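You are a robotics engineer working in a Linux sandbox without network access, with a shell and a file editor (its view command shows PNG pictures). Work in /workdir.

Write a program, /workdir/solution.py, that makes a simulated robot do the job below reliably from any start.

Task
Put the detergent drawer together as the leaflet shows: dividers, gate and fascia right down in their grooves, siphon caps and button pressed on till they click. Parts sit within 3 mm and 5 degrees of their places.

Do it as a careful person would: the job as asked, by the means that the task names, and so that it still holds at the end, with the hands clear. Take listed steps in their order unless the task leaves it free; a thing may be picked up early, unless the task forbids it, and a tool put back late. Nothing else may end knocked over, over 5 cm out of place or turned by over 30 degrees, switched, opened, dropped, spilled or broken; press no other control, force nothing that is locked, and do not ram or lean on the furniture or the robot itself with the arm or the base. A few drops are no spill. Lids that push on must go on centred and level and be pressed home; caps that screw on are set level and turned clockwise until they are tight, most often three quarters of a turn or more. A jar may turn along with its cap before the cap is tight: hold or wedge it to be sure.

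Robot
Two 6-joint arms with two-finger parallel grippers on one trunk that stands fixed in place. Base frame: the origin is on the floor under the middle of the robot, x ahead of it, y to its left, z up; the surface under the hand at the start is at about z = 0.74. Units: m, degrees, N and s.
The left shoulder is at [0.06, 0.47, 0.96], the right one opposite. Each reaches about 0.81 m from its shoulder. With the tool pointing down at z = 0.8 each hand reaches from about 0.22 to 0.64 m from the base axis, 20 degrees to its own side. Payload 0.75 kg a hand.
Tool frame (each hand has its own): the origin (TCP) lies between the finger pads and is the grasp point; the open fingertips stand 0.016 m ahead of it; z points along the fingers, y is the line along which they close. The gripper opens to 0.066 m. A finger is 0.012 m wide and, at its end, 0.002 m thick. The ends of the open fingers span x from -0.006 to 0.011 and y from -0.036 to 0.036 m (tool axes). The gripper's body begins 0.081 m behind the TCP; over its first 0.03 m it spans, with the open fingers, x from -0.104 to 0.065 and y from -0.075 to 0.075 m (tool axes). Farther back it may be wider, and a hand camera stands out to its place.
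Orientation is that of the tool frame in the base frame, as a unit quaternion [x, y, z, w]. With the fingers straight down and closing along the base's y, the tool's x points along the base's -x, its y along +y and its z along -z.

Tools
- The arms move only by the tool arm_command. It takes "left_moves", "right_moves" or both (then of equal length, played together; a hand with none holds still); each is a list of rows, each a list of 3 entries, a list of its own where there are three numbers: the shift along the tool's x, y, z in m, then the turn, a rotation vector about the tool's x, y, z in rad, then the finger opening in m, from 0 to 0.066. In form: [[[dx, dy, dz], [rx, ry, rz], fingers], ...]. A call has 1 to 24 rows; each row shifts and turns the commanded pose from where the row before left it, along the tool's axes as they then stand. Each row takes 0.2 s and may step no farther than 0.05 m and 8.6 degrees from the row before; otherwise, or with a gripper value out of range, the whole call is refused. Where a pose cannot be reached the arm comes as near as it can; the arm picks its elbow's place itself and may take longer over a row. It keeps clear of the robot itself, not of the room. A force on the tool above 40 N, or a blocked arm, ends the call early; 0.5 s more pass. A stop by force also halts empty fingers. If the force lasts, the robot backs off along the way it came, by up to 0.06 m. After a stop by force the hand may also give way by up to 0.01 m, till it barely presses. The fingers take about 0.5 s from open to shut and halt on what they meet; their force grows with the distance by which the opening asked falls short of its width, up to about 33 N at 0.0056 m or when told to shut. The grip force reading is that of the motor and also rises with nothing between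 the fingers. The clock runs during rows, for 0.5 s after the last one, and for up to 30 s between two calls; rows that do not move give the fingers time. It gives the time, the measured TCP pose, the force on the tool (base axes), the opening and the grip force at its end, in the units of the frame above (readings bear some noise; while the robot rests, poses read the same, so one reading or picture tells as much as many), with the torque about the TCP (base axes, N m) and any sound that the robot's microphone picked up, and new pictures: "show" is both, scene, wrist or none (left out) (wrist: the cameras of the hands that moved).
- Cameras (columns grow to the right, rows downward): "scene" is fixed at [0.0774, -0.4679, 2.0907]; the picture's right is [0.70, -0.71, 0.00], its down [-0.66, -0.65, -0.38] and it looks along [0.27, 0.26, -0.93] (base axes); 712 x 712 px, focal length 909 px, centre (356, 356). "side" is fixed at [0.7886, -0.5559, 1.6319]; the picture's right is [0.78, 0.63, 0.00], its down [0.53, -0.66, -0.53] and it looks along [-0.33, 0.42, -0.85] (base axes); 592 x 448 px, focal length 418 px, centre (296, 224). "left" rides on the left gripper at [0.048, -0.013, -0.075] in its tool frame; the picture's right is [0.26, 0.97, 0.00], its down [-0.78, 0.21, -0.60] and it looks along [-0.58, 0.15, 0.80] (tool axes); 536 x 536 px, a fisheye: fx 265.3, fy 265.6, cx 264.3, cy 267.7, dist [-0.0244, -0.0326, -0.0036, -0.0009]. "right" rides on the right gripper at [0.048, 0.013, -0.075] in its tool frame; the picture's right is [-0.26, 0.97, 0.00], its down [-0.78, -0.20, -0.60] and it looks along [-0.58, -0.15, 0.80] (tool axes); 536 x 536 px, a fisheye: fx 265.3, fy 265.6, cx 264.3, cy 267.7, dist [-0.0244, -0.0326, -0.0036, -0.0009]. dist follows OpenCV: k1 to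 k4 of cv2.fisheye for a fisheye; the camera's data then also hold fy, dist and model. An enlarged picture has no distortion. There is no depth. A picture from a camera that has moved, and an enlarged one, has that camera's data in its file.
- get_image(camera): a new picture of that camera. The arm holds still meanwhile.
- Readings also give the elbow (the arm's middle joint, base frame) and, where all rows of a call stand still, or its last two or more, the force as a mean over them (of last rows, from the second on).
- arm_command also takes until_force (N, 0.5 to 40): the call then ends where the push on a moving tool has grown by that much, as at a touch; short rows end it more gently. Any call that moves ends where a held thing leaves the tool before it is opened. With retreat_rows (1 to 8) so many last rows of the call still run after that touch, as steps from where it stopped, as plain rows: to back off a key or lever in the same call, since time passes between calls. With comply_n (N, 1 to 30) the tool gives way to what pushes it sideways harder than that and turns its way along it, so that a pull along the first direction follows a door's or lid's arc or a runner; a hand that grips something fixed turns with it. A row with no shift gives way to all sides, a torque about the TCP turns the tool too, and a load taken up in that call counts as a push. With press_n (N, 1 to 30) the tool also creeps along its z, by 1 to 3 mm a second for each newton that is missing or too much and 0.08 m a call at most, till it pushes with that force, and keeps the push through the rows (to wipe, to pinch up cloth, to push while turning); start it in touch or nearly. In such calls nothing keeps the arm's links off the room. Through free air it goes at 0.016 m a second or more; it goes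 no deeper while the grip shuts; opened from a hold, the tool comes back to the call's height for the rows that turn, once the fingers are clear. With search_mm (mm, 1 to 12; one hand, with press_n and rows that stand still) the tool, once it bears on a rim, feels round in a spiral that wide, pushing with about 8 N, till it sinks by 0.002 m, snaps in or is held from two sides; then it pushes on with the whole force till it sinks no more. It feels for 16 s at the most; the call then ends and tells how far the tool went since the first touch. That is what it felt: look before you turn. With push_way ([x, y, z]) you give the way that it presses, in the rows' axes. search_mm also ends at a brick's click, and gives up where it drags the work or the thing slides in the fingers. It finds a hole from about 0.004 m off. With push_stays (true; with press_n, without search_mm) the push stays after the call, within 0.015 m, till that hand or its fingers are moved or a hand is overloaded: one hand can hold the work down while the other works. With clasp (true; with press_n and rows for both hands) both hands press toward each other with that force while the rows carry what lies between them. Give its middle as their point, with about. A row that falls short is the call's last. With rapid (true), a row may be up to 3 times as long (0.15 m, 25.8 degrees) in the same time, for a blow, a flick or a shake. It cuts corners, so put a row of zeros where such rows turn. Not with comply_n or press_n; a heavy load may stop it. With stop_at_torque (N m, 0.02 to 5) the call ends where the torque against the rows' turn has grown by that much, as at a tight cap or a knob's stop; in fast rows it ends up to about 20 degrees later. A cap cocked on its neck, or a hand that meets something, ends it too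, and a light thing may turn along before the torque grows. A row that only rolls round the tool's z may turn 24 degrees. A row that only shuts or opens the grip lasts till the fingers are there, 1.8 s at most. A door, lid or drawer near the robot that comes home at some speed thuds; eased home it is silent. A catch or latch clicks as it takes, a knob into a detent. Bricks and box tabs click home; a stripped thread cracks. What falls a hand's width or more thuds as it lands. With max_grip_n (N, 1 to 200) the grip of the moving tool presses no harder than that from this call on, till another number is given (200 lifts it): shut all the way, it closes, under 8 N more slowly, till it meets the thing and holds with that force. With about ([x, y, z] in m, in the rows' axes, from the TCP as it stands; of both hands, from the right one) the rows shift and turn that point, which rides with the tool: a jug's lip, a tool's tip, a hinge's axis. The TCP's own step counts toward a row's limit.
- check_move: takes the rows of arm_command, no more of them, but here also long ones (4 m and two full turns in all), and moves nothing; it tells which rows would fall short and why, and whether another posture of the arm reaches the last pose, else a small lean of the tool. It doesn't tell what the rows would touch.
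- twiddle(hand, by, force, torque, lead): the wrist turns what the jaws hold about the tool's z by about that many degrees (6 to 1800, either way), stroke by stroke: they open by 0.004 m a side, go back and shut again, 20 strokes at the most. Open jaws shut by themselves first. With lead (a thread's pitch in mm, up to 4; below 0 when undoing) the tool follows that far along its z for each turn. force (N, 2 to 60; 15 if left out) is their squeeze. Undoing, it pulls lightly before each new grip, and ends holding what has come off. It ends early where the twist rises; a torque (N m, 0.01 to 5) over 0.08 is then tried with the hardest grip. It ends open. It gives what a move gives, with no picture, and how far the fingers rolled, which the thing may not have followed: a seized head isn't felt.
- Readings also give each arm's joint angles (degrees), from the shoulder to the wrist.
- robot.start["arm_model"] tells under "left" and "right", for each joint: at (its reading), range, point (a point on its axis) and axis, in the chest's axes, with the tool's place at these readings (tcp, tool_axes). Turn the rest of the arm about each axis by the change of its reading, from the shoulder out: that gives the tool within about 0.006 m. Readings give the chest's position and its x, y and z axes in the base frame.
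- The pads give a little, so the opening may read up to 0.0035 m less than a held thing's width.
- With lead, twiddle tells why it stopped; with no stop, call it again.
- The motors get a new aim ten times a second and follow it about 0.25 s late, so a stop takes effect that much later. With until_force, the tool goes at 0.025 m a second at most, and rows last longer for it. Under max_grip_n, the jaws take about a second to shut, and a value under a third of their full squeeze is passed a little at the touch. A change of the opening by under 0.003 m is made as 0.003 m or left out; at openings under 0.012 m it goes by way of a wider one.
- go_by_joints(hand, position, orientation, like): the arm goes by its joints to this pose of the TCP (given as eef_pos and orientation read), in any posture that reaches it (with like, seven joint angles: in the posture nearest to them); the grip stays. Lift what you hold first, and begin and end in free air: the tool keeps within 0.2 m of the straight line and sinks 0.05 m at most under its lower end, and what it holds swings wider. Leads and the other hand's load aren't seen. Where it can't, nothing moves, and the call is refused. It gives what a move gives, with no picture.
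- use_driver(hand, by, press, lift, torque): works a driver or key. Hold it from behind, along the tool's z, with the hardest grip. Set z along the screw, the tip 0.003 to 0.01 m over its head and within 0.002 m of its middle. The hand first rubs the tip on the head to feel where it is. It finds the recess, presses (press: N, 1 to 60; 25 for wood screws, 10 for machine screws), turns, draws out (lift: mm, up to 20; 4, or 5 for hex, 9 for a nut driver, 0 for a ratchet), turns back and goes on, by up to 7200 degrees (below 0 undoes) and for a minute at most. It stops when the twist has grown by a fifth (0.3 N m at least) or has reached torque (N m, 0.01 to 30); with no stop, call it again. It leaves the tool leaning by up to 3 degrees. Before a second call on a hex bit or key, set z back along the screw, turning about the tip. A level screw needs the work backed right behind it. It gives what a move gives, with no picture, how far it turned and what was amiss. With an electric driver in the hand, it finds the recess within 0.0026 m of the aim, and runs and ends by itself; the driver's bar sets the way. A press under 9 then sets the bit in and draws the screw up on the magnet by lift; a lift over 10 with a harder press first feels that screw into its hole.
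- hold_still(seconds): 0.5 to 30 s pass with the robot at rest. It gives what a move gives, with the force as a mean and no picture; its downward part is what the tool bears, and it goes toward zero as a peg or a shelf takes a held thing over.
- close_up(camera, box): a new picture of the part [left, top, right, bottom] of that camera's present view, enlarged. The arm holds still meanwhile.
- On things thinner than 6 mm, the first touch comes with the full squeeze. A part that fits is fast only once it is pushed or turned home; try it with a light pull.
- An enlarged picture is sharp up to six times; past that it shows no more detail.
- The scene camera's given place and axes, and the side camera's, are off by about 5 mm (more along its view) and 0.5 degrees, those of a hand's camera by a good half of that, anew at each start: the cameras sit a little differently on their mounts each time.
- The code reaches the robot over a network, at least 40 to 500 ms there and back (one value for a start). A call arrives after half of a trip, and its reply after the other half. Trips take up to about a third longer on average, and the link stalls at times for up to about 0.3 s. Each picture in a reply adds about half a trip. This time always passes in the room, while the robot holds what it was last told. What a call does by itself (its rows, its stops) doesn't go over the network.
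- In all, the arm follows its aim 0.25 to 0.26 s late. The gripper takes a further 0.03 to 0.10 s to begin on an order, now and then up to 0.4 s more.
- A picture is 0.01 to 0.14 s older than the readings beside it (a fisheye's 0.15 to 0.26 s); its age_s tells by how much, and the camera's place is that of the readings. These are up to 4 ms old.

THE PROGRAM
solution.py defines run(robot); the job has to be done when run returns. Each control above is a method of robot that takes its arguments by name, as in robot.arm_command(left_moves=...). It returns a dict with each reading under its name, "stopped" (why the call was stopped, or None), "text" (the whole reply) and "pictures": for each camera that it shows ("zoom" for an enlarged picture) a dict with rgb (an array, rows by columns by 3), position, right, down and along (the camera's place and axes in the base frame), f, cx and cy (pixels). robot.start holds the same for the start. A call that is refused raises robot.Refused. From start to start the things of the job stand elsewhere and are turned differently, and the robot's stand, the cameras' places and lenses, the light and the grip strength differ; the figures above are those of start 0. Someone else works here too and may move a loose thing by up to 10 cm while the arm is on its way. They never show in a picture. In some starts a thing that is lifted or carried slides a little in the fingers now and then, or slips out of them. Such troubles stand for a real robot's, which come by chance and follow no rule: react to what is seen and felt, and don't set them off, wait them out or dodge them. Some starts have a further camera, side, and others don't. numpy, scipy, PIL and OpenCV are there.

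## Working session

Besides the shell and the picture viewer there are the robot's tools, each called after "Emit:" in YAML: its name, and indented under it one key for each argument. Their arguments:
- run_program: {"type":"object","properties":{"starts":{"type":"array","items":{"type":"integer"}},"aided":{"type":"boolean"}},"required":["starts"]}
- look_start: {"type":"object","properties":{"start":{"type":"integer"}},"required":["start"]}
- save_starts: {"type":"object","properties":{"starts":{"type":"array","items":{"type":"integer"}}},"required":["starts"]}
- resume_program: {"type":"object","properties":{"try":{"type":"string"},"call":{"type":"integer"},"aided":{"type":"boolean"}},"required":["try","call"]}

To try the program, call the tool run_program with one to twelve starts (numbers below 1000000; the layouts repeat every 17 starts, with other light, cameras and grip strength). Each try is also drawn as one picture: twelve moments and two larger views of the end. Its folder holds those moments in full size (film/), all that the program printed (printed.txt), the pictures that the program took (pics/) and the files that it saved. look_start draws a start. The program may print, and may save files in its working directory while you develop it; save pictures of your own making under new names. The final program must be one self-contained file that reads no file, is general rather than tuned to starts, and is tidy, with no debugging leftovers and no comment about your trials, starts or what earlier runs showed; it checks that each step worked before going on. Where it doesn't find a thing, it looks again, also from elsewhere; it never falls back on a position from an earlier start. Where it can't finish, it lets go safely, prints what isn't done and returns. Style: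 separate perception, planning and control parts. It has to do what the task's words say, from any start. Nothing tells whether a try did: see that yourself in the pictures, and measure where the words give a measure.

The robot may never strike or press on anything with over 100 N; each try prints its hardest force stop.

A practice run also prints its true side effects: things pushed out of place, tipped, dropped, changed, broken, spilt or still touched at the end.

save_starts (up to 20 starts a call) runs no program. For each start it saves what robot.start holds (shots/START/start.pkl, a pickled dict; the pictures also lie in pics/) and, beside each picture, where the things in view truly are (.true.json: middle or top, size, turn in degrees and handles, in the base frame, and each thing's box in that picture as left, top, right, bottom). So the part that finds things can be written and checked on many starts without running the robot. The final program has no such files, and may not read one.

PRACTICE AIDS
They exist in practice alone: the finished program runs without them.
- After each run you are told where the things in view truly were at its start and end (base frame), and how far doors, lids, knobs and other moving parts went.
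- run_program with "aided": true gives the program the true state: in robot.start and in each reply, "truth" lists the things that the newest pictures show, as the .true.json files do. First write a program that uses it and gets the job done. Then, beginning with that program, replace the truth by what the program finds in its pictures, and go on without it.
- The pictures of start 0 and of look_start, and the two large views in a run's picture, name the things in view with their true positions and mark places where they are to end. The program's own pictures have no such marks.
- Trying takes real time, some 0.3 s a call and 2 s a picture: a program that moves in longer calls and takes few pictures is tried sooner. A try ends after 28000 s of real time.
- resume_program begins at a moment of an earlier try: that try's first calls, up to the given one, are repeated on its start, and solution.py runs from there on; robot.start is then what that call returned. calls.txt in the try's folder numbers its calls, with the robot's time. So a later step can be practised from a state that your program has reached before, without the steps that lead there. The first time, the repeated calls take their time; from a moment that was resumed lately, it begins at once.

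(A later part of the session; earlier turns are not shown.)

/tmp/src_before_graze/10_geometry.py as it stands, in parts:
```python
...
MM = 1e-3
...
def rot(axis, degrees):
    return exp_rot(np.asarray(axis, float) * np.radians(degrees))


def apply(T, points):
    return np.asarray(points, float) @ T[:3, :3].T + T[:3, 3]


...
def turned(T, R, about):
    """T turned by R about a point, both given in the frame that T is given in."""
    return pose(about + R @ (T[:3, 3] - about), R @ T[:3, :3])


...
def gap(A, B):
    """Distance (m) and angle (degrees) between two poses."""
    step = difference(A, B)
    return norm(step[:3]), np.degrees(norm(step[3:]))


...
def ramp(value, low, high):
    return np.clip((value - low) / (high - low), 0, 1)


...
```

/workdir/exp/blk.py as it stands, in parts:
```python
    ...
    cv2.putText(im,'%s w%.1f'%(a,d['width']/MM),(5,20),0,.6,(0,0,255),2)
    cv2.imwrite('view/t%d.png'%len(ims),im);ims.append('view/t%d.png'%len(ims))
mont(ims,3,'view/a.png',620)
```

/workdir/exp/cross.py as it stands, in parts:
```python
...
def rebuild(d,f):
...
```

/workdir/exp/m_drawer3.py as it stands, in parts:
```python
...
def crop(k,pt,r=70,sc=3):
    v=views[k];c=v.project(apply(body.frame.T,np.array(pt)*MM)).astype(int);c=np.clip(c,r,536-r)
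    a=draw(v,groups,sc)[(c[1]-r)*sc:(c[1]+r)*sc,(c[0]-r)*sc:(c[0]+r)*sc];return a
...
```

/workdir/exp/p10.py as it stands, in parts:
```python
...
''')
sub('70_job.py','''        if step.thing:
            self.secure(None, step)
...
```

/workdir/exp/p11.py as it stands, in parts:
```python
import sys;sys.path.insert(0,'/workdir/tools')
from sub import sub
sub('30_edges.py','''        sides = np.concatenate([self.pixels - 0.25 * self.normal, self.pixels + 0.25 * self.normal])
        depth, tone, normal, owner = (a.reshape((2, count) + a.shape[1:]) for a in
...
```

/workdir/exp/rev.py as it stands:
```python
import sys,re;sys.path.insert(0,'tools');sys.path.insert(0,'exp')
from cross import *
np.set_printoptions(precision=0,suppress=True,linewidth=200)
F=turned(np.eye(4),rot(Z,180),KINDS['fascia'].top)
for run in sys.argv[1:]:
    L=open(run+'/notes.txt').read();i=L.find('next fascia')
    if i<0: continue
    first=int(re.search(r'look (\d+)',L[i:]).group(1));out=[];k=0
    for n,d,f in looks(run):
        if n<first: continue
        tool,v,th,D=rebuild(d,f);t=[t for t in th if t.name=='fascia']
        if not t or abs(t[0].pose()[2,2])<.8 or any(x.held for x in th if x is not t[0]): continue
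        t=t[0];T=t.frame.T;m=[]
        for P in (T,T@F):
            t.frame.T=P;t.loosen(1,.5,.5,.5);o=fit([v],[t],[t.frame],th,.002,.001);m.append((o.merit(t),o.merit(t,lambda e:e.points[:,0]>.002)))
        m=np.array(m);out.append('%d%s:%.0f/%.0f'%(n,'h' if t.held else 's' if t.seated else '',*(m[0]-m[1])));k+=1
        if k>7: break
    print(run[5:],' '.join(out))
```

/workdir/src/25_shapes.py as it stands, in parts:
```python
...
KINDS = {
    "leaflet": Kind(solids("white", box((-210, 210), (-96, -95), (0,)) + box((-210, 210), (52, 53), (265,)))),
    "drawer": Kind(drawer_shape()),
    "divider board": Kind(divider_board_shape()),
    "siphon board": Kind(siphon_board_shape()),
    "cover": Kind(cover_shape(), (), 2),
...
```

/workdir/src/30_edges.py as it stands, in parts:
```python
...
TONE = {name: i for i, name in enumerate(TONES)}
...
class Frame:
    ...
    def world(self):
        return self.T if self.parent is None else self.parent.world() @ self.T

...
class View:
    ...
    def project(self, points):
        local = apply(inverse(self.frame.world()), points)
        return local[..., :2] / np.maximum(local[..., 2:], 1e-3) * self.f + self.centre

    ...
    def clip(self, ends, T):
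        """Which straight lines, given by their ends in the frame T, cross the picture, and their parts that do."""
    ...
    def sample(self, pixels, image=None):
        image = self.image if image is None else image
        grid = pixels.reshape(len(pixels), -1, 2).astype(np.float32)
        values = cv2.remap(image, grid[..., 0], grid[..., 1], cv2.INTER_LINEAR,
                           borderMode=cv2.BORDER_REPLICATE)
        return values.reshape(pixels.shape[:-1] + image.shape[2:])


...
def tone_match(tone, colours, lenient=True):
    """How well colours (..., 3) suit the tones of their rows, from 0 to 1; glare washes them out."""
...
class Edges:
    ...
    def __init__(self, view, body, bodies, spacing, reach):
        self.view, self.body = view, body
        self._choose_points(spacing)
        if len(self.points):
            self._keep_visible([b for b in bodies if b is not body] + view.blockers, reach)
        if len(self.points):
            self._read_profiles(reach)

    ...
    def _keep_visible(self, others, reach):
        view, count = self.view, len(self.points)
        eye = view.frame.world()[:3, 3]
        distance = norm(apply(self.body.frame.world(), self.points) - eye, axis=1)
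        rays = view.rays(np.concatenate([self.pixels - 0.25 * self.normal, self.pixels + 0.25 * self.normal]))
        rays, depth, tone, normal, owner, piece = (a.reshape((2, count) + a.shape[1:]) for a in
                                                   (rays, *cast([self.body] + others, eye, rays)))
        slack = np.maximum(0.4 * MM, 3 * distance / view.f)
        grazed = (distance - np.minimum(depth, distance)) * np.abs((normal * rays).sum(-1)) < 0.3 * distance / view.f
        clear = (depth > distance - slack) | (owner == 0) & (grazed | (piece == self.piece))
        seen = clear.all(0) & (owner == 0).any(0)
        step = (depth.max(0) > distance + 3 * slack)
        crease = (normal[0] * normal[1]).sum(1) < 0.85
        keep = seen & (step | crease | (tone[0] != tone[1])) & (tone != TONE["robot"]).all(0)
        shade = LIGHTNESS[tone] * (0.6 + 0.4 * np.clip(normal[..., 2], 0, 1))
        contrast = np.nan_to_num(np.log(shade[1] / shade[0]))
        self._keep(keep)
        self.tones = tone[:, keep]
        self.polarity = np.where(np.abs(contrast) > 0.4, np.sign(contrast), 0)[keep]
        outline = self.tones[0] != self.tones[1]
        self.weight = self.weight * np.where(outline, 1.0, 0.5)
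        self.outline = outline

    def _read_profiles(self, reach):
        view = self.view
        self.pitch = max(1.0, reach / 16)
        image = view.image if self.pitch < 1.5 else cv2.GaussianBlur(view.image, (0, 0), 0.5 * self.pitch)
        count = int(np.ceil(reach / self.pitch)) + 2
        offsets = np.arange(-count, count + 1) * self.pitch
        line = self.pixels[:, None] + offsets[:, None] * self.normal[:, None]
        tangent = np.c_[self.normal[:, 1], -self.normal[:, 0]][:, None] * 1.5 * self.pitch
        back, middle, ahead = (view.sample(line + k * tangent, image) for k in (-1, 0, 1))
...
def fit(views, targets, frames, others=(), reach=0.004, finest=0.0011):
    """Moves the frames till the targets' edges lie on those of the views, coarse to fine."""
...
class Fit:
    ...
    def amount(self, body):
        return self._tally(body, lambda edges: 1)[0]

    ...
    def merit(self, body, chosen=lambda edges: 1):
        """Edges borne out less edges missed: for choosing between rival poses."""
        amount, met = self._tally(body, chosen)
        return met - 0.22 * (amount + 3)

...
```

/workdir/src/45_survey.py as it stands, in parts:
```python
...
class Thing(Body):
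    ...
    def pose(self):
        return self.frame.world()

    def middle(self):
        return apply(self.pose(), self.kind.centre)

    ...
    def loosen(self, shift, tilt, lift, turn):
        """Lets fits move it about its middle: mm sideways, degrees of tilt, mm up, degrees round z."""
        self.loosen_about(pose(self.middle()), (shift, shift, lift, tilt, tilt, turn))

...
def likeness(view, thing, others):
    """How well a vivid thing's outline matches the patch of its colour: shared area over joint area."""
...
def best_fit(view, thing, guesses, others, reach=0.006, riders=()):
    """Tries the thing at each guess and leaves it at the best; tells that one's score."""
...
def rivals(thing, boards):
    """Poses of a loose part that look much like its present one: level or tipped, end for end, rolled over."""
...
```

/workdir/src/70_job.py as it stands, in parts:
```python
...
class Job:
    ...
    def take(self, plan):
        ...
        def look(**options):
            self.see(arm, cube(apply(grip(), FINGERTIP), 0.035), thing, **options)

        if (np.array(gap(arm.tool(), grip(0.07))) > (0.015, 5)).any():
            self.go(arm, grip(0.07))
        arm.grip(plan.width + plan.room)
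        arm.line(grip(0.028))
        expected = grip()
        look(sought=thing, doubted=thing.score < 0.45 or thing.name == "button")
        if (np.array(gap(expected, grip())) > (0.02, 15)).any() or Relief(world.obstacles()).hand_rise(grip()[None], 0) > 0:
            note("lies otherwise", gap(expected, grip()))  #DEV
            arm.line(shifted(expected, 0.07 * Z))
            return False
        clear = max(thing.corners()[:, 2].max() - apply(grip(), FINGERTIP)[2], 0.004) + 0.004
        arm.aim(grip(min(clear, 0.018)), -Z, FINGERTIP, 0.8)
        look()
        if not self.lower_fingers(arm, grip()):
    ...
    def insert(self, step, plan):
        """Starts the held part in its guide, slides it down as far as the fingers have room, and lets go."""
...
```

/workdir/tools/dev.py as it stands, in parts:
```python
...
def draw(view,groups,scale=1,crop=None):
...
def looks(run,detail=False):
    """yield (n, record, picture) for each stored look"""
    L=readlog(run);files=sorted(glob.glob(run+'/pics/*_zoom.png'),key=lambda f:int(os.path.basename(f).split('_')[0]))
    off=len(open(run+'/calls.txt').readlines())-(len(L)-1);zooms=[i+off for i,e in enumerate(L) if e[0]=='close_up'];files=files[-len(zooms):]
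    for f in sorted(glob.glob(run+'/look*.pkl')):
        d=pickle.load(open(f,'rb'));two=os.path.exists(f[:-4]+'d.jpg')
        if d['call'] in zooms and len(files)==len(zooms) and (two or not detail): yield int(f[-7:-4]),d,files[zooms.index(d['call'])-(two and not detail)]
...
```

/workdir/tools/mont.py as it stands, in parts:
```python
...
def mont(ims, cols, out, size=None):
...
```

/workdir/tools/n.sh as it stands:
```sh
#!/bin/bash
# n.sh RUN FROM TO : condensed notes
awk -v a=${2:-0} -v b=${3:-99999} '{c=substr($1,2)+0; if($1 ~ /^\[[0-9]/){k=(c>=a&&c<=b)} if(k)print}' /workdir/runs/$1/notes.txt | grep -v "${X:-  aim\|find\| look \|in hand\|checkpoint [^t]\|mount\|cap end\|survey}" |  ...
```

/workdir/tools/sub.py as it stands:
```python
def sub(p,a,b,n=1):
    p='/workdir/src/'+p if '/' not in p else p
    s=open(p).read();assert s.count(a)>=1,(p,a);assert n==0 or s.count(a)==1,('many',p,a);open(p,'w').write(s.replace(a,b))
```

```bash
cd /workdir; cat > exp/rev2.py <<'E'
import sys,re;sys.path.insert(0,'tools');sys.path.insert(0,'exp')
from cross import *
np.set_printoptions(precision=1,suppress=True,linewidth=200)
F=turned(np.eye(4),rot(Z,180),KINDS['fascia'].top);ims=[[],[]]
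for a in sys.argv[1:]:
    run,N=a.split(':')
    for n,d,f in looks('runs/'+run):
        if n!=int(N): continue
        tool,v,th,D=rebuild(d,f);t=[t for t in th if t.name=='fascia'][0];T=t.frame.T
        for k,P in enumerate((T,T@F)):
            t.frame.T=P;t.loosen(1,.5,.5,.5);o=fit([v],[t],[t.frame],th,.002,.001);print(a,k,round(o.merit(t)),round(o.amount(t)),t.pose()[2,:3]*57,t.pose()[2,3])
            im=np.clip(draw(v,o.groups,2),0,255).astype(np.uint8);fn='view/t%d_%d.png'%(len(ims[k]),k);cv2.imwrite(fn,im[:,250:850]);ims[k].append(fn)
mont(ims[0]+ims[1],len(ims[0]),'view/a.png',330)
E
rm -f view/a.png; python3 exp/rev2.py 038_start55:118 038_start55:119 036_start39:195 038_start69:104 037_start58:156; tools/n.sh 038_start55 385 460 | cut -c1-150
```

```text
038_start55:118 0 100 209 [-0.2 -1.  57. ] 0.7410165691198602
038_start55:118 1 129 254 [ 1.3  0.9 57. ] 0.7408593374199413
038_start55:119 0 95 199 [-0.1 -0.8 57. ] 0.7408145576622073
038_start55:119 1 127 237 [ 1.1  0.8 57. ] 0.7407206337599423
036_start39:195 0 83 194 [-0.4  0.6 57. ] 0.7416183040161913
036_start39:195 1 112 241 [ 1.3 -0.7 57. ] 0.7414145496832539
038_start69:104 0 61 172 [-6.1 -2.5 56.6] 0.7507659925973581
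038_start69:104 1 40 177 [ 4.6  3.1 56.7] 0.7519592912694262
037_start58:156 0 52 152 [-6.3 -3.5 56.5] 0.7509094204168102
037_start58:156 1 30 161 [ 5.2  4.5 56.6] 0.7523486841100542
[386 731s] lengthwise drawer [-9.81 0.56] [ 25. 31. 63. 43. 55. 54. 37. 25. 19. 11. -17.]
[386 731s] rel [ 6.62 1.77 -1.95 6.62 1.77 -1.95] 9.5
[389 736s] off seat button 0.72 [0.07 0.13 1.56] 1.589
[393 745s] off seat button 0.6 [-0.25 -0.07 0.67] 0.710
[397 754s] SOUND ['heard: snap']
[397 754s] pressed 9 0.0 [ 0.8 1.47 -6.15] [-0.8 -1.25 9.59] proud -0.9
[401 758s] off seat button 0.54 [-0.11 -0.08 -0.33] -0.301
[401 758s] next fascia -3.3 -3.3 best -3.0
[407 775s] TROUBLE the fascia is not where it was
[407 775s] checkpoint trouble
[418 783s] next fascia None -inf best -inf
[421 803s] take fascia left -5.14 lean 45.0 [-21.83 -58.5 27.8 ] 0.033 0.013
[430 819s] gripped [ 0.1 -0.47 -0.49] 0.032
[433 822s] set down at [0.29 0.3 0.74] [0. 0. 1.]
[443 840s] next fascia -2.2 -2.2 best -1.4
[446 849s] take fascia left -2.12 lean 8.0 [-6. 3.95 70.56] 0.012 0.013
[453 860s] gripped [ 0.28 -0.94 0.19] 0.011
[459 868s] rel [-2.56 -3.6 30.77 -1.44 -3.89 39.13] 29.4
```

View /workdir/view/a.png

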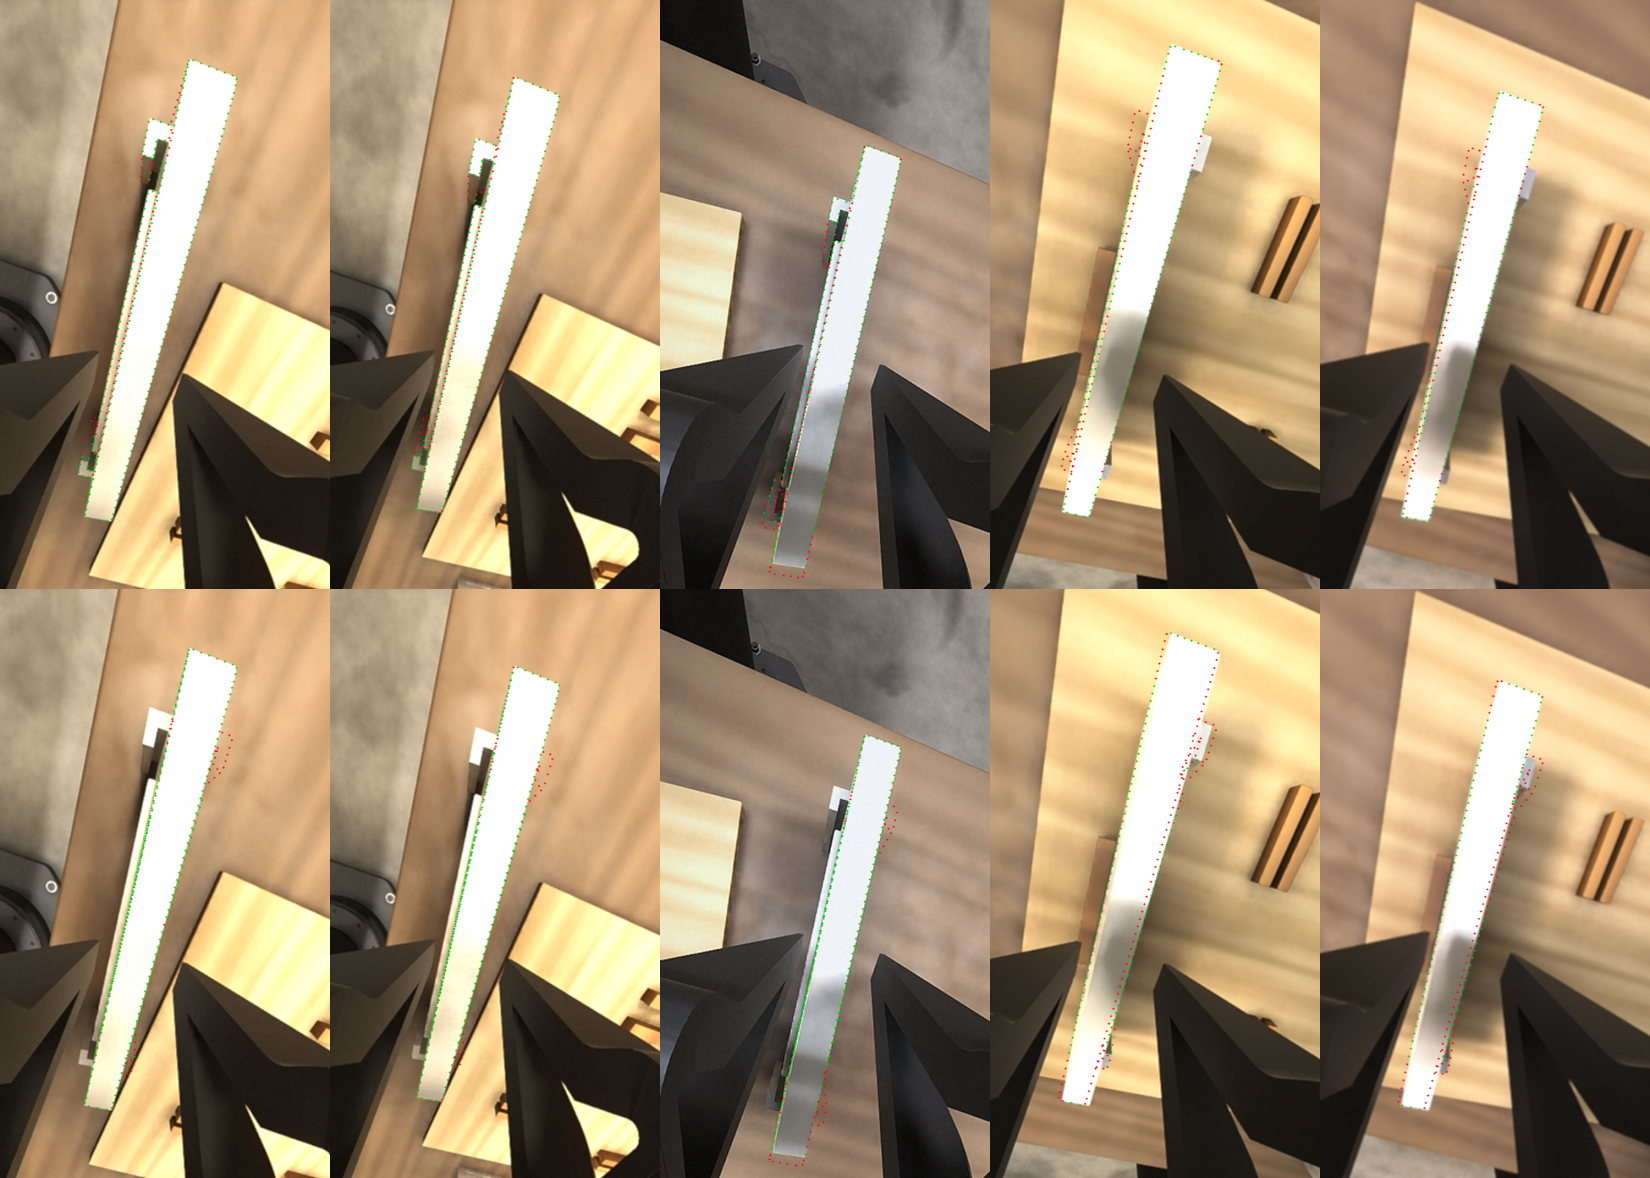

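```bash
cd /workdir; cat src/00_head.py; cp -r src /tmp/src_before_share; cat > /tmp/p17.py <<'E'
import sys;sys.path.insert(0,'/workdir/tools')
from sub import sub
f='30_edges.py'
sub(f,'''        if len(self.points):
            self._read_profiles(reach)
''','''        if len(self.points):
            self._share_weight(spacing)
            self._read_profiles(reach)
''')
sub(f,'''    def _read_profiles(self, reach):''','''    def _share_weight(self, spacing):
        """Edges that fall together in the picture count as one."""
        a, b = cKDTree(self.pixels).query_pairs(spacing, output_type="ndarray").T
        apart = self.pixels[a] - self.pixels[b]
        across = np.abs((apart * self.normal[a]).sum(1))
        along = np.sqrt(np.maximum((apart ** 2).sum(1) - across ** 2, 0))
        parallel = np.abs((self.normal[a] * self.normal[b]).sum(1)) > 0.9
        overlap = parallel * ramp(across, 2.5, 1) * np.maximum(1 - along / (0.8 * spacing), 0)
        crowd = self.weight + sum(np.bincount(i, overlap * self.weight[j], len(self.weight)) for i, j in ((a, b), (b, a)))
        self.weight = self.weight * np.minimum(np.where(self.outline, 1.0, 0.5) / crowd, 1)

    def _read_profiles(self, reach):''')
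E
python3 /tmp/p17.py; grep -n "def ramp" -A3 src/10_geometry.py
```

```text
"""Puts the detergent drawer together as its leaflet shows."""

import itertools

import cv2
import numpy as np
from numpy.linalg import norm
from scipy import ndimage, stats
from scipy.spatial import ConvexHull
from scipy.spatial.transform import Rotation
70:def ramp(value, low, high):
71-    return np.clip((value - low) / (high - low), 0, 1)
72-
73-
```

```bash
cd /workdir; cat > /tmp/p18.py <<'E'
import sys;sys.path.insert(0,'/workdir/tools')
from sub import sub
f='30_edges.py'
sub('00_head.py','import ConvexHull','import ConvexHull, cKDTree')
sub(f,'''        outline = self.tones[0] != self.tones[1]
        self.weight = self.weight * np.where(outline, 1.0, 0.5)
        self.outline = outline
''','''        self.outline = self.tones[0] != self.tones[1]
''')
sub(f,'''        """Edges that fall together in the picture count as one."""''','''        """Edges that fall together in the picture count as one, and inner ones as half an outline."""''')
sub(f,'''        self.weight = self.weight * np.minimum(np.where(self.outline, 1.0, 0.5) / crowd, 1)''','''        self.weight = self.weight / np.maximum(crowd, 1) * np.where(self.outline, 1.0, 0.5)''')
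E
python3 /tmp/p18.py; sed -i 's/        t=t\[0\];T=t.frame.T;m=\[\]/        t=t[0];T=t.frame.T if t.held or t.seated else turned(t.frame.T,level(t.frame.T),apply(t.frame.T,t.kind.top));m=[]/; s/t.loosen(1,.5,.5,.5);o=fit(\[v\],\[t\],\[t.frame\],th,.002,.001)/t.loosen(2,.5,.5,1);o=fit([v],[t],[t.frame],th,.003,.001)/' exp/rev.py; export OMP_NUM_THREADS=1 OPENBLAS_NUM_THREADS=1; python3 exp/rev.py runs/038* runs/035* > /tmp/a.txt & python3 exp/rev.py runs/037* runs/036*; wait; cat /tmp/a.txt
```

```text
037_start52 173:16/19 174:25/33 175:4/16 176h:10/14 177h:15/20 178h:15/18 179h:16/18 180h:13/11
037_start57 170:9/14 171:18/30 172:19/28 173h:13/14 174h:16/15 175h:16/17 176h:17/18 177h:18/12
037_start58 155:-2/-2 156:-41/-14 157:-12/-5 158h:-9/4 159h:-15/2 160h:-16/2 161h:-16/1 162h:-17/1
037_start60 119:32/25 120:59/45 121:53/38 122h:36/26 123h:14/3 124h:15/5 125h:18/7 126h:16/6
037_start61 106:13/6 107:14/25 108:13/23 109h:8/12 110h:9/15 111h:9/16 112h:11/16 113h:9/15
037_start67 123:21/12 124:27/32 125:21/25 126h:21/19 127h:16/15 128h:19/22 129h:23/25 130h:14/12
036_start34 127:38/35 128:45/33 129:41/30 130h:14/10 131h:16/4 132h:13/4 133h:16/7 134h:16/11
036_start36 122:0/0 126:9/14 127:14/27 128:36/29 129h:6/6 134h:14/18 135h:10/14 136h:15/18
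036_start37 124:22/11 125:44/25 126:36/20 127h:20/20 128h:23/22 129h:22/22 130h:21/21 131h:15/12
036_start39 187h:42/16 188:32/11 193:19/13 194:36/26 195:27/19 196h:12/13 197h:17/17 198h:15/15
036_start42 109:7/8 110:40/24 111:30/32 112h:14/15 113h:19/21 114h:13/13 115h:20/20 116h:12/9
036_start49 126:4/2 127:-23/-11 128:-32/-9 129h:-11/-1 130h:-14/-1 131h:-15/-2 132h:-15/2 133h:-12/-5
038_start55 110:-32/-6 115h:31/18 116:17/12 117:27/18 118:38/25 119:29/19 120h:28/23 121h:22/19
038_start62 128:18/19 129:23/25 130:23/25 131h:5/8 132h:10/16 133h:11/15 134h:10/10 135h:9/8
038_start67 136:31/37 137:47/44 138:37/39 139h:18/16 140h:15/4 141h:9/-1 142h:14/5 143h:10/11
038_start69 103:-2/-4 104:-49/-20 105:-17/-7 106h:-14/0 107h:-10/-0 108h:-14/2 109h:-15/1 110h:-14/-9
038_start74 150:20/27 151:33/41 152:33/37 153h:17/17 154h:23/21 155h:24/22 156h:25/23 157h:26/24
038_start80 141:15/17 142:19/25 143:21/26 144h:15/13 145h:19/22 146h:15/18 147h:20/20 148h:16/10
038_start81 139:20/11 140:48/29 141:37/39 142h:18/18 143h:22/21 144h:21/21 145h:27/23 146h:13/10
038_start82 185:47/23 186:0/0 190:19/13 191:48/30 192:42/23 193h:15/15 194h:19/16 195h:23/18
035_start1 112:18/19 113:26/33 114:2/13 115h:3/5 116h:7/11 117h:5/10 118h:8/11 119h:10/8
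035_start10 115:11/15 116:13/24 117:8/20 118h:7/10 119h:14/20 120h:14/18 121h:15/20 122h:14/9
035_start11 116:13/12 117:34/31 118:30/27 119h:13/11 120h:29/18 121h:28/22 122h:29/21 123h:28/20
035_start12 122:13/15 123:21/30 124:16/27 125h:9/10 126h:11/19 127h:12/19 128h:15/22 129h:12/9
035_start13 151:16/18 152:44/23 153:27/31 154h:12/11 155h:12/14 156h:21/21 157h:20/20 158h:12/11
035_start14 135h:22/10 136:38/20 137:2/0 140:4/2 141:36/24 142:51/40 143:43/32 144h:30/21
035_start15 120:10/9 121:20/-12 122:20/-11 123h:11/-1 124h:7/-5 125h:7/-5 126h:6/-6 127h:8/-5
035_start4 126:16/20 127:5/23 128:9/21 129h:9/17 130h:9/11 131h:7/9 132h:8/9 133h:10/9
```

```bash
cd /workdir; python3 - <<'E'
import sys;sys.path.insert(0,'/workdir/tools')
from sub import sub
sub('70_job.py','''doubted=thing.score < 0.45 or thing.name == "button")''','''doubted=thing.score < 0.45 or thing.name in ("button", "fascia"))''')
E
cat > /tmp/seg.sh <<'E'
#!/bin/bash
# seg.sh RUN from-pattern to-pattern
sed -n "/$2/,/$3/p" /workdir/runs/$1/notes.txt | grep -v "  aim \|find \|survey\|in hand \[0. 0" | sed -E 's/np.float64//g; s/ +/ /g; s/look ([0-9]+) \[[^]]*\]/look \1/' | cut -c1-${W:-150}
E
chmod +x /tmp/seg.sh; cp /tmp/seg.sh tools/seg.sh; tools/seg.sh 038_start74 "done cover" "hover"; echo; tools/seg.sh 038_start81 "done cover" "hover"
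```

```text
[386 804s] checkpoint done cover
[386 804s] next button None -inf best -inf
[392 833s] look 118 sipho:0.77 butto:0.63
[392 833s] take button right -5.52 lean 1.0 [-13. 0. 7.3] 0.012 0.009000000000000001
[397 847s] look 119 sipho:0.86 butto:0.62
[399 852s] look 120 sipho:0.86 butto:0.55
[402 858s] gripped [ 1.28 1. -0.31] 0.02
[403 860s] TROUBLE the fingers missed the button
[403 860s] checkpoint trouble
[415 868s] next button None -inf best -7.7
[418 892s] look 121 sipho:0.78 butto:0.64
[418 892s] take button right -7.0 lean 2.0 [-13. 0. 1.7] 0.012 0.009000000000000001
[423 906s] look 122 sipho:0.77 butto:0.61
[425 910s] look 123 sipho:0.77 butto:0.62
[426 913s] TROUBLE the fingers do not get to the button
[426 913s] checkpoint trouble
[444 929s] next button None -inf best -inf
[447 956s] look 124 sipho:0.82 butto:0.57
[447 956s] take button right -7.17 lean 3.0 [-13. 0. 7.3] 0.012 0.009000000000000001
[450 963s] look 125 sipho:0.84 butto:0.63
[452 967s] look 126 sipho:0.85 butto:0.55
[455 974s] gripped [ 0.14 -0.36 -0.83] 0.02
[456 976s] TROUBLE the fingers missed the button
[456 976s] checkpoint trouble
[472 984s] next button None -inf best -inf
[477 1020s] look 127 sipho:0.77 butto:0.61
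[477 1020s] take button right -7.91 lean 2.0 [-13. 0. 1.7] 0.012 0.009000000000000001
[480 1026s] look 128 sipho:0.76 butto:0.63
[482 1030s] look 129 sipho:0.76 butto:0.58
[484 1035s] gripped [ 0.2 -0.37 -0.3 ] 0.0111
[487 1038s] look 130 sipho:0.70 butto:0.54
[487 1038s] set down at [ 0.46 -0.26 0.76] [-1. 0. 0.]
[491 1049s] in hand [-0.22 0.11 1.72 0.88 -1.55 -1.65]
[491 1049s] look 131 drawe:0.41 cover:0.69 sipho:0.74 butto:0.50
[497 1061s] look 132 drawe:0.52 cover:0.69 divid:0.67 sipho:0.72 butto:0.61
[497 1061s] next button -5.6 -5.7 best -2.7
[497 1061s] station [ 0.41 -0.03] -85 -2.7 -2.7
[500 1075s] look 133 drawe:0.68 long :0.24 cover:0.67 gate:0.53 divid:0.83 sipho:0.67
[500 1075s] slide to [ 0.41 -0.03] -85.32446249549702 8
[500 1075s] take drawer right -2.56 lean 15.0 [ 74.37 -56.5 46.45] 0.003 0.013000000000000001
[503 1081s] look 134 drawe:0.63 long :0.07 cover:0.64 gate:0.48 divid:0.85
[505 1084s] look 135 drawe:0.61 long :0.14 cover:0.64 gate:0.45 divid:0.82
[507 1089s] gripped [-0.8 -0.55 -1.35] 0.0027
[513 1101s] look 136 drawe:0.64 long :0.30 cover:0.77 gate:0.55 divid:0.72 sipho:0.83 fasci:0.47
[513 1101s] slid to [ 0.41 -0.03] -86.15818008885869
[513 1101s] next button -2.7 -2.7 best -2.7
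[517 1116s] look 137 drawe:0.57 cover:0.83 sipho:0.78 butto:0.42
[517 1116s] take button right -3.11 lean 33.0 [-8.56 0. 28.17] 0.022 0.013000000000000001
[520 1123s] look 138 sipho:0.77 butto:0.54
[522 1127s] look 139 sipho:0.83 butto:0.49
[525 1134s] gripped [-0.49 -0.22 0.19] 0.0211
[528 1137s] lengthwise drawer [-2.35 -0.31] [-7. -6. -5. -1. 15. 2. -6. -8. -9. -9. -9.]
[528 1137s] slid in hand [-1.25 -0.23 2.6 ]
[528 1137s] look 140 drawe:0.63 sipho:0.74 butto:0.46
[530 1148s] checkpoint hover

[371 688s] checkpoint done cover
[371 688s] next button None -inf best -inf
[375 703s] look 106 drawe:0.29 sipho:0.62 cover:0.46 butto:0.48
[375 703s] take button right -1.21 lean 9.0 [-11.04 0. 24.28] 0.022 0.013000000000000001
[380 716s] look 107 sipho:0.82 butto:0.00
[380 716s] TROUBLE the button is not where it was
[380 716s] checkpoint trouble
[391 730s] next button None -inf best -inf
[395 753s] look 108 sipho:0.75 butto:0.60
[395 753s] take button right -1.32 lean 16.0 [-11.83 0. 20.27] 0.022 0.013000000000000001
[398 759s] look 109 sipho:0.68 butto:0.62
[400 762s] look 110 sipho:0.65 butto:0.58
[404 770s] gripped [-0.45 -0.38 -0.1 ] 0.0209
[407 772s] look 111 sipho:0.65 butto:0.43
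[407 772s] set down at [ 0.46 -0.29 0.76] [-1. 0. 0.]
[410 778s] look 112 drawe:0.49 cover:0.45 sipho:0.65 butto:0.47
[416 787s] look 113 drawe:0.47 cover:0.56 sipho:0.63 butto:0.49
[416 787s] next button None -inf best -2.8
[416 787s] station [ 0.38 -0.01] -103 -3.3 -3.3
[420 804s] look 114 drawe:0.85 cover:0.65 gate:0.63 long :0.39 sipho:0.57 divid:0.67
[420 804s] slide to [ 0.38 -0.01] -102.7267862228199 4
[420 804s] take drawer left -2.4 lean 0.0 [-72.2 -56.5 46. ] 0.003 0.013000000000000001
[423 808s] look 115 drawe:0.81 gate:0.58 long :0.51 divid:0.63
[425 811s] look 116 drawe:0.81 gate:0.62 long :0.53 divid:0.51
[427 815s] gripped [0.81 0.25 0.51] 0.0026
[432 823s] look 117 drawe:0.83 cover:0.73 gate:0.64 long :0.47 sipho:0.75 divid:0.48 butto:0.45
[432 823s] slid to [ 0.38 -0.01] -103.49671408017943
[432 823s] next button -3.4 -3.4 best -2.8
[437 840s] look 118 drawe:0.69 sipho:0.74 butto:0.05
[437 840s] TROUBLE the button is not where it was
[437 840s] checkpoint trouble
[453 852s] next button -5.0 -5.0 best -4.4
[457 876s] look 119 drawe:0.69 sipho:0.74 butto:0.36
[457 876s] take button right -7.67 lean 39.0 [ 0. 7.42 29.22] 0.016 0.013000000000000001
[461 884s] look 120 sipho:0.67 butto:0.59
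[461 884s] lies otherwise ((0.013542005996412688), (96.3436019495526))
[462 888s] next button -5.0 -5.0 best -4.3
[465 893s] look 121 drawe:0.70 sipho:0.75 butto:0.18
[465 893s] TROUBLE the button is not where it was
[465 893s] checkpoint trouble
[481 905s] next button -6.5 -6.5 best -5.9
[485 928s] look 122 drawe:0.69 sipho:0.74 butto:0.26
[485 928s] take button right -1.65 lean 15.0 [ 0.27 -0. 31.83] 0.022 0.013000000000000001
[489 937s] look 123 sipho:0.77 butto:0.66
[489 937s] lies otherwise ((0.02628355747731232), (176.71117307402758))
[490 940s] next button -6.4 -6.5 best -5.7
[493 947s] look 124 drawe:0.68 sipho:0.75 butto:0.36
[493 947s] take button right -7.43 lean 48.0 [ 0. 14.87 28.76] 0.016 0.008
[497 955s] look 125 sipho:0.74 butto:0.53
[497 955s] lies otherwise ((0.024402419378162236), (97.63868613437344))
[498 958s] next button -6.5 -6.5 best -5.8
[501 964s] look 126 drawe:0.70 sipho:0.75 butto:0.39
[501 964s] take button right -6.89 lean 41.0 [-7.42 0. 29.22] 0.022 0.013000000000000001
[505 971s] look 127 sipho:0.72 butto:0.53
[507 974s] look 128 sipho:0.67 butto:0.55
[509 978s] gripped [ 0.95 -1.28 0.04] 0.0209
[512 980s] look 129 drawe:0.66 sipho:0.71 butto:0.32
[514 989s] checkpoint hover
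```

```bash
cd /workdir; cat > exp/zl.py <<'E'
"""crops round one thing of the looks as the run drew them: RUN name looks…"""
import sys,re;sys.path.insert(0,'tools');sys.path.insert(0,'exp')
from cross import *
ims=[]
name=sys.argv[1]
for a in sys.argv[2:]:
  run,ns=a.split(':');ns=[int(x) for x in ns.split(',')]
  for n,d,f in looks('runs/'+run):
    if n not in ns: continue
    tool,v,th,D=rebuild(d,f);t=sorted([t for t in th if t.name==name],key=lambda t:not t.held)[0]
    im=cv2.imread('runs/%s/look%03d.jpg'%(run,n));k=im.shape[0]/v.size[1]
    c=(v.project(t.middle()[None])[0]*k).astype(int);r=int(min(2.6*t.kind.radius,.09)*v.f*k/norm(t.middle()-v.frame.world()[:3,3]))
    c=np.clip(c,0,im.shape[1::-1]);im=cv2.resize(cv2.copyMakeBorder(im,r,r,r,r,0)[c[1]:c[1]+2*r,c[0]:c[0]+2*r],(460,460),interpolation=cv2.INTER_AREA)
    cv2.putText(im,'%s:%d'%(run[9:],n),(5,25),0,.8,(255,0,255),2);fn='view/t%d.png'%len(ims);cv2.imwrite(fn,im);ims.append(fn)
mont(ims,min(6,len(ims)),'view/a.png',310)
E
rm -f view/a.png; python3 exp/zl.py button 038_start74:119,120,123,126,129,140 038_start81:106,107,118,119,120,121,122,123,124,125,126,127
```

```text
(no output)
```

View /workdir/view/a.png

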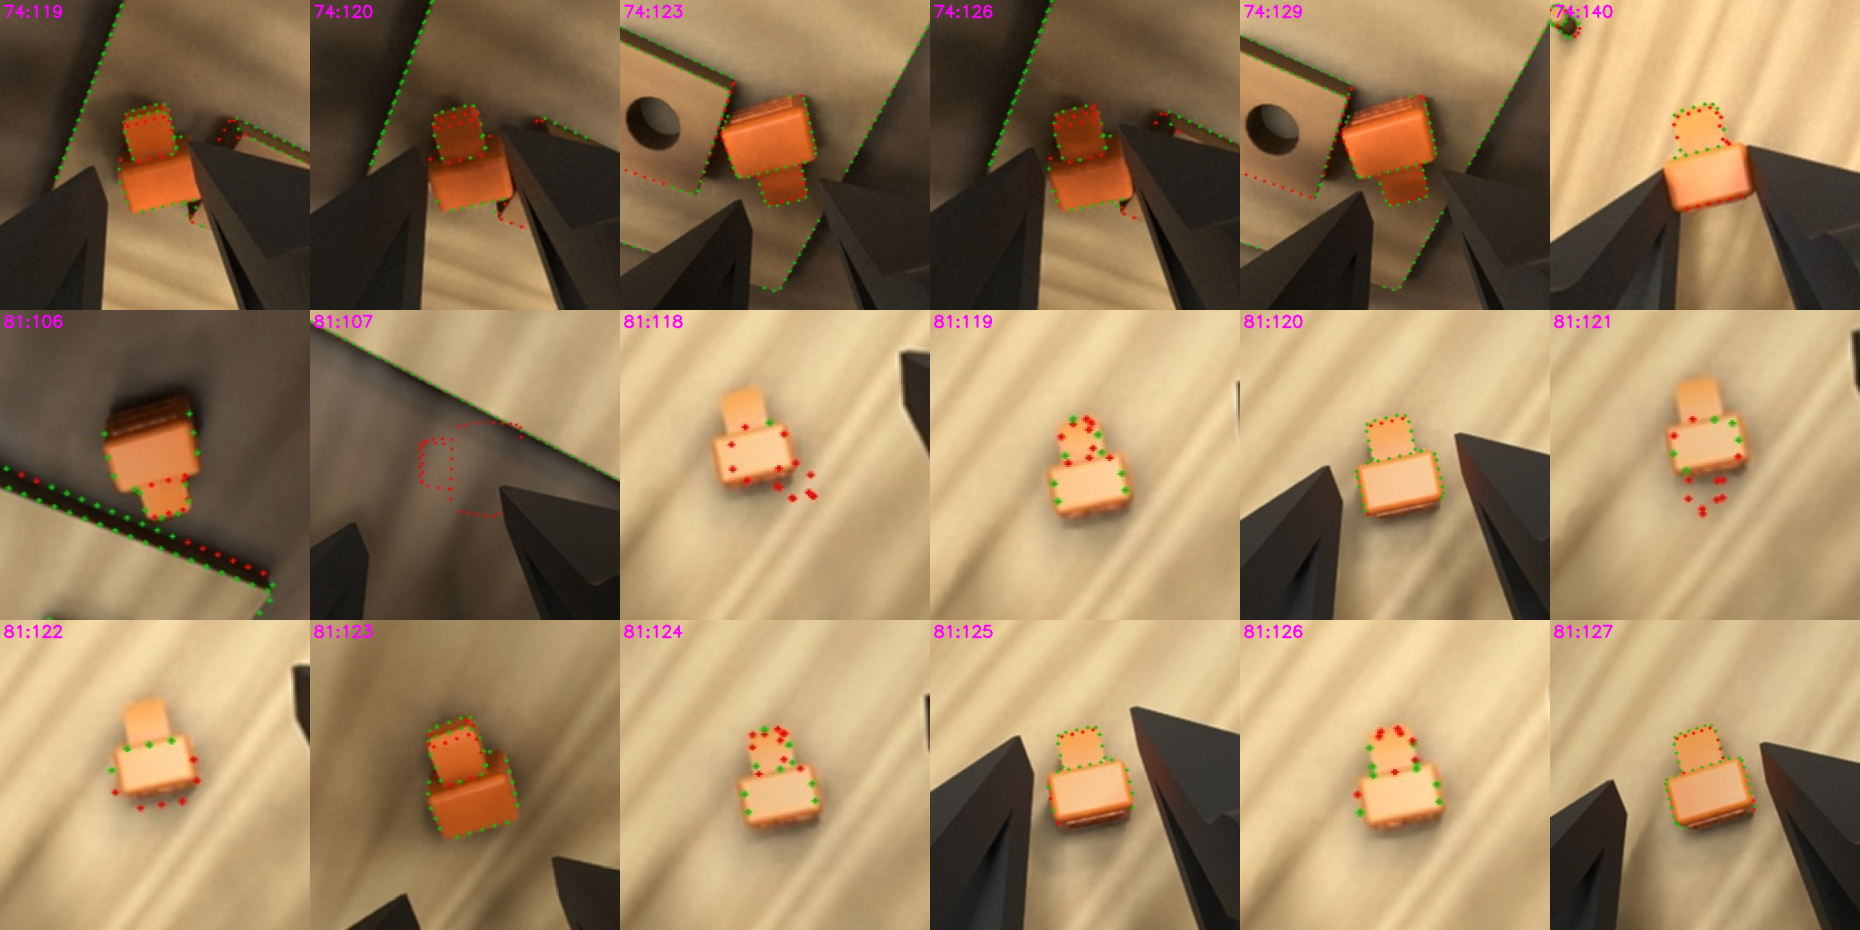

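```bash
cd /workdir; cat src/40_cameras.py | sed -n 1,75p; cat > exp/bt.py <<'E'
import sys,re;sys.path.insert(0,'tools');sys.path.insert(0,'exp')
from cross import *
np.set_printoptions(precision=2,suppress=True,linewidth=200)
run,good=sys.argv[1],int(sys.argv[2]);L={n:(d,f) for n,d,f in looks('runs/'+run)}
TG=[T for name,T,h,s in L[good][0]['things'] if name=='button'][0];ims=[]
for n in map(int,sys.argv[3:]):
    tool,v,th,D=rebuild(*L[n]);t=[t for t in th if t.name=='button'][0];T=t.frame.T;B=[b for b in th if b.kind.tone=='wood']
    for P in (T,TG):
        t.frame.T=P;t.loosen(8,3,1,8);o=fit([v],[t],[t.frame],th,.003)
        print(n,'merit',round(o.merit(t),1),'amount',round(o.amount(t)),'like',round(likeness(v,t,th),2),np.array(gap(t.pose(),TG))*(1000,1),'px mm',round(norm(t.middle()-v.frame.world()[:3,3])/v.f/MM,2))
    t.frame.T=T;best_fit(v,t,[T]+rivals(t,B),th,.003);print('   best',min(np.array(gap(t.pose()@w,TG)).round(3).tolist()[::-1] for w in t.kind.twins))
    c=v.project(apply(TG,t.kind.centre)[None])[0].astype(int);r=int(.03*v.f/norm(t.middle()-v.frame.world()[:3,3]));crop=v.image[max(c[1]-r,0):c[1]+r,max(c[0]-r,0):c[0]+r]
    tone=np.full(len(crop),TONE['orange'])
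    im=np.vstack([crop[:,:,::-1]]+[np.dstack([255*tone_match(tone,crop,l)]*3) for l in (True,False)]);fn='view/t%d.png'%n;cv2.imwrite(fn,cv2.resize(im,(250,750),interpolation=cv2.INTER_NEAREST));ims.append(fn)
    print(v.sample(v.project(apply(TG,np.array([[8,0,19],[-8,0,19],[4,0,6],[0,25,19]])*MM))).round())
mont(ims,len(ims),'view/a.png',250)
E
rm -f view/a.png; python3 exp/bt.py 038_start81 127 118 119 121 122 124 125
```

```text
# ======================================================================================
# Perception: cameras
# ======================================================================================

def camera_pose(picture):
    u, _, vt = np.linalg.svd(np.c_[picture["right"], picture["down"], picture["along"]])
    return pose(picture["position"], u @ vt)


class FixedCamera:
    """A camera in the room; stitches enlarged pictures into one sharp view of a region."""

    def __init__(self, robot, name):
        self.robot, self.name = robot, name
        self.frame = Frame(camera_pose(robot.start["pictures"][name]), spread=(4, 4, 9, 0.4, 0.4, 0.1))

    def view(self, region, zoom=3):
        """A view of the convex region spanned by these points."""
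        picture = self.robot.get_image(camera=self.name)["pictures"][self.name]
        whole = View(picture, self.frame)
        wanted = np.zeros(whole.rgb.shape[:2], np.uint8)
        cv2.fillConvexPoly(wanted, cv2.convexHull(np.round(whole.project(region)).astype(np.int32)), 1)
        canvas = cv2.resize(whole.rgb, None, fx=zoom, fy=zoom, interpolation=cv2.INTER_CUBIC).astype(np.float32)
        sharp = dict(f=picture["f"] * zoom, cx=picture["cx"] * zoom, cy=picture["cy"] * zoom)
        width, height = whole.size // zoom + 2
        rows = np.flatnonzero(wanted.any(1))
        for top in self._starts(rows, height, whole.size[1]):
            columns = np.flatnonzero(wanted[top:top + height].any(0))
            for left in self._starts(columns, width, whole.size[0]):
                part = [int(v) for v in (left, top, left + width, top + height)]
                self._paste(canvas, sharp, self.robot.close_up(camera=self.name, box=part)["pictures"]["zoom"])
        return View(dict(sharp, rgb=canvas), self.frame)

    @staticmethod
    def _starts(indices, size, limit):
        if not len(indices):
            return []
        count = (indices[-1] - indices[0]) // size + 1
        first = (indices[0] + indices[-1] + 1 - count * size) // 2
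        return np.clip(first + size * np.arange(count), 0, limit - size)

    @staticmethod
    def _paste(canvas, camera, tile):
        """Lays a tile on the canvas; a tile that is exposed for longer only adds its fine detail."""
        scale = camera["f"] / tile["f"]
        corner = np.array([camera["cx"], camera["cy"]]) - scale * np.array([tile["cx"], tile["cy"]])
        low = np.maximum(np.ceil(corner), 0).astype(int)
        high = np.minimum(corner + scale * np.array(tile["rgb"].shape[1::-1]), canvas.shape[1::-1]).astype(int)
        warp = np.c_[np.eye(2) * scale, corner - low + (scale - 1) / 2]
        patch = cv2.warpAffine(tile["rgb"].astype(np.float32), warp, tuple(int(v) for v in high - low),
                               flags=cv2.INTER_CUBIC, borderMode=cv2.BORDER_REPLICATE)
        old = canvas[low[1]:high[1], low[0]:high[0]]
        patch = np.maximum(patch, 0) + 1
        gain = np.median((old[::5, ::5] + 1) / patch[::5, ::5], axis=(0, 1))
        if gain.mean() < 1:
            gain = cv2.GaussianBlur(old + 1, (0, 0), 3) / cv2.GaussianBlur(patch, (0, 0), 3)
        old[:] = patch * gain


class HandCamera:
    """The fisheye on a gripper; it is used through its enlarged, undistorted pictures."""

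    FIELD = 190

    def __init__(self, robot, side, tool_frame, reading):
        self.robot, self.side = robot, side
        self.lens = robot.start["pictures"][side]
        self.nominal = inverse(reading) @ camera_pose(self.lens)
        self.frame = Frame(self.nominal, tool_frame, spread=(3, 3, 3, 0.35, 0.35, 0.35))

    def _fisheye(self, points):
        local = apply(inverse(self.frame.world()), points)
        angle = np.minimum(np.arctan2(norm(local[:, :2], axis=1), local[:, 2]), 1.2)[:, None]
        radius = angle * (1 + (self.lens["dist"] * angle ** np.array([2, 4, 6, 8])).sum(1, keepdims=True))
        return unit(local[:, :2]) * radius * self.lens["f"]
118 merit -2.6 amount 11 like 0.77 [ 37.14 153.35] px mm 0.84
118 merit 2.4 amount 11 like 0.9 [1.   3.69] px mm 0.86
   best [152.936, 0.037]
[[251. 205. 151.]
 [251. 204. 150.]
 [251. 184. 117.]
 [233. 206. 157.]]
119 merit 2.3 amount 12 like 0.97 [ 3.61 99.72] px mm 0.85
119 merit 3.3 amount 11 like 0.92 [0.9  3.24] px mm 0.87
   best [80.303, 0.004]
[[254. 205. 148.]
 [253. 204. 148.]
 [254. 187. 119.]
 [235. 209. 159.]]
121 merit -1.1 amount 12 like 0.7 [ 37.48 172.89] px mm 0.85
121 merit 1.7 amount 11 like 0.88 [0.73 3.43] px mm 0.87
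   best [170.601, 0.037]
[[240. 194. 142.]
 [240. 194. 142.]
 [239. 176. 114.]
 [221. 196. 149.]]
122 merit 0.4 amount 10 like 0.72 [ 23.78 178.43] px mm 0.82
122 merit 2.6 amount 11 like 0.93 [0.83 3.58] px mm 0.84
   best [137.877, 0.029]
[[255. 208. 152.]
 [255. 207. 151.]
 [255. 190. 121.]
 [237. 211. 161.]]
124 merit 2.9 amount 12 like 0.96 [  3.94 101.15] px mm 0.81
124 merit 1.6 amount 11 like 0.88 [0.71 3.45] px mm 0.83
   best [78.953, 0.004]
[[241. 196. 144.]
 [242. 196. 144.]
 [242. 178. 115.]
 [222. 198. 150.]]
125 merit 8.3 amount 23 like 0.96 [0.52 1.46] px mm 0.44
125 merit 8.0 amount 23 like 0.95 [0.14 0.29] px mm 0.43
   best [1.457, 0.001]
[[248. 199. 147.]
 [248. 199. 144.]
 [248. 175. 108.]
 [ 61.  54.  49.]][ WARN:0@1.713] global loadsave.cpp:1063 imwrite_ Unsupported depth image for selected encoder is fallbacked to CV_8U.
```

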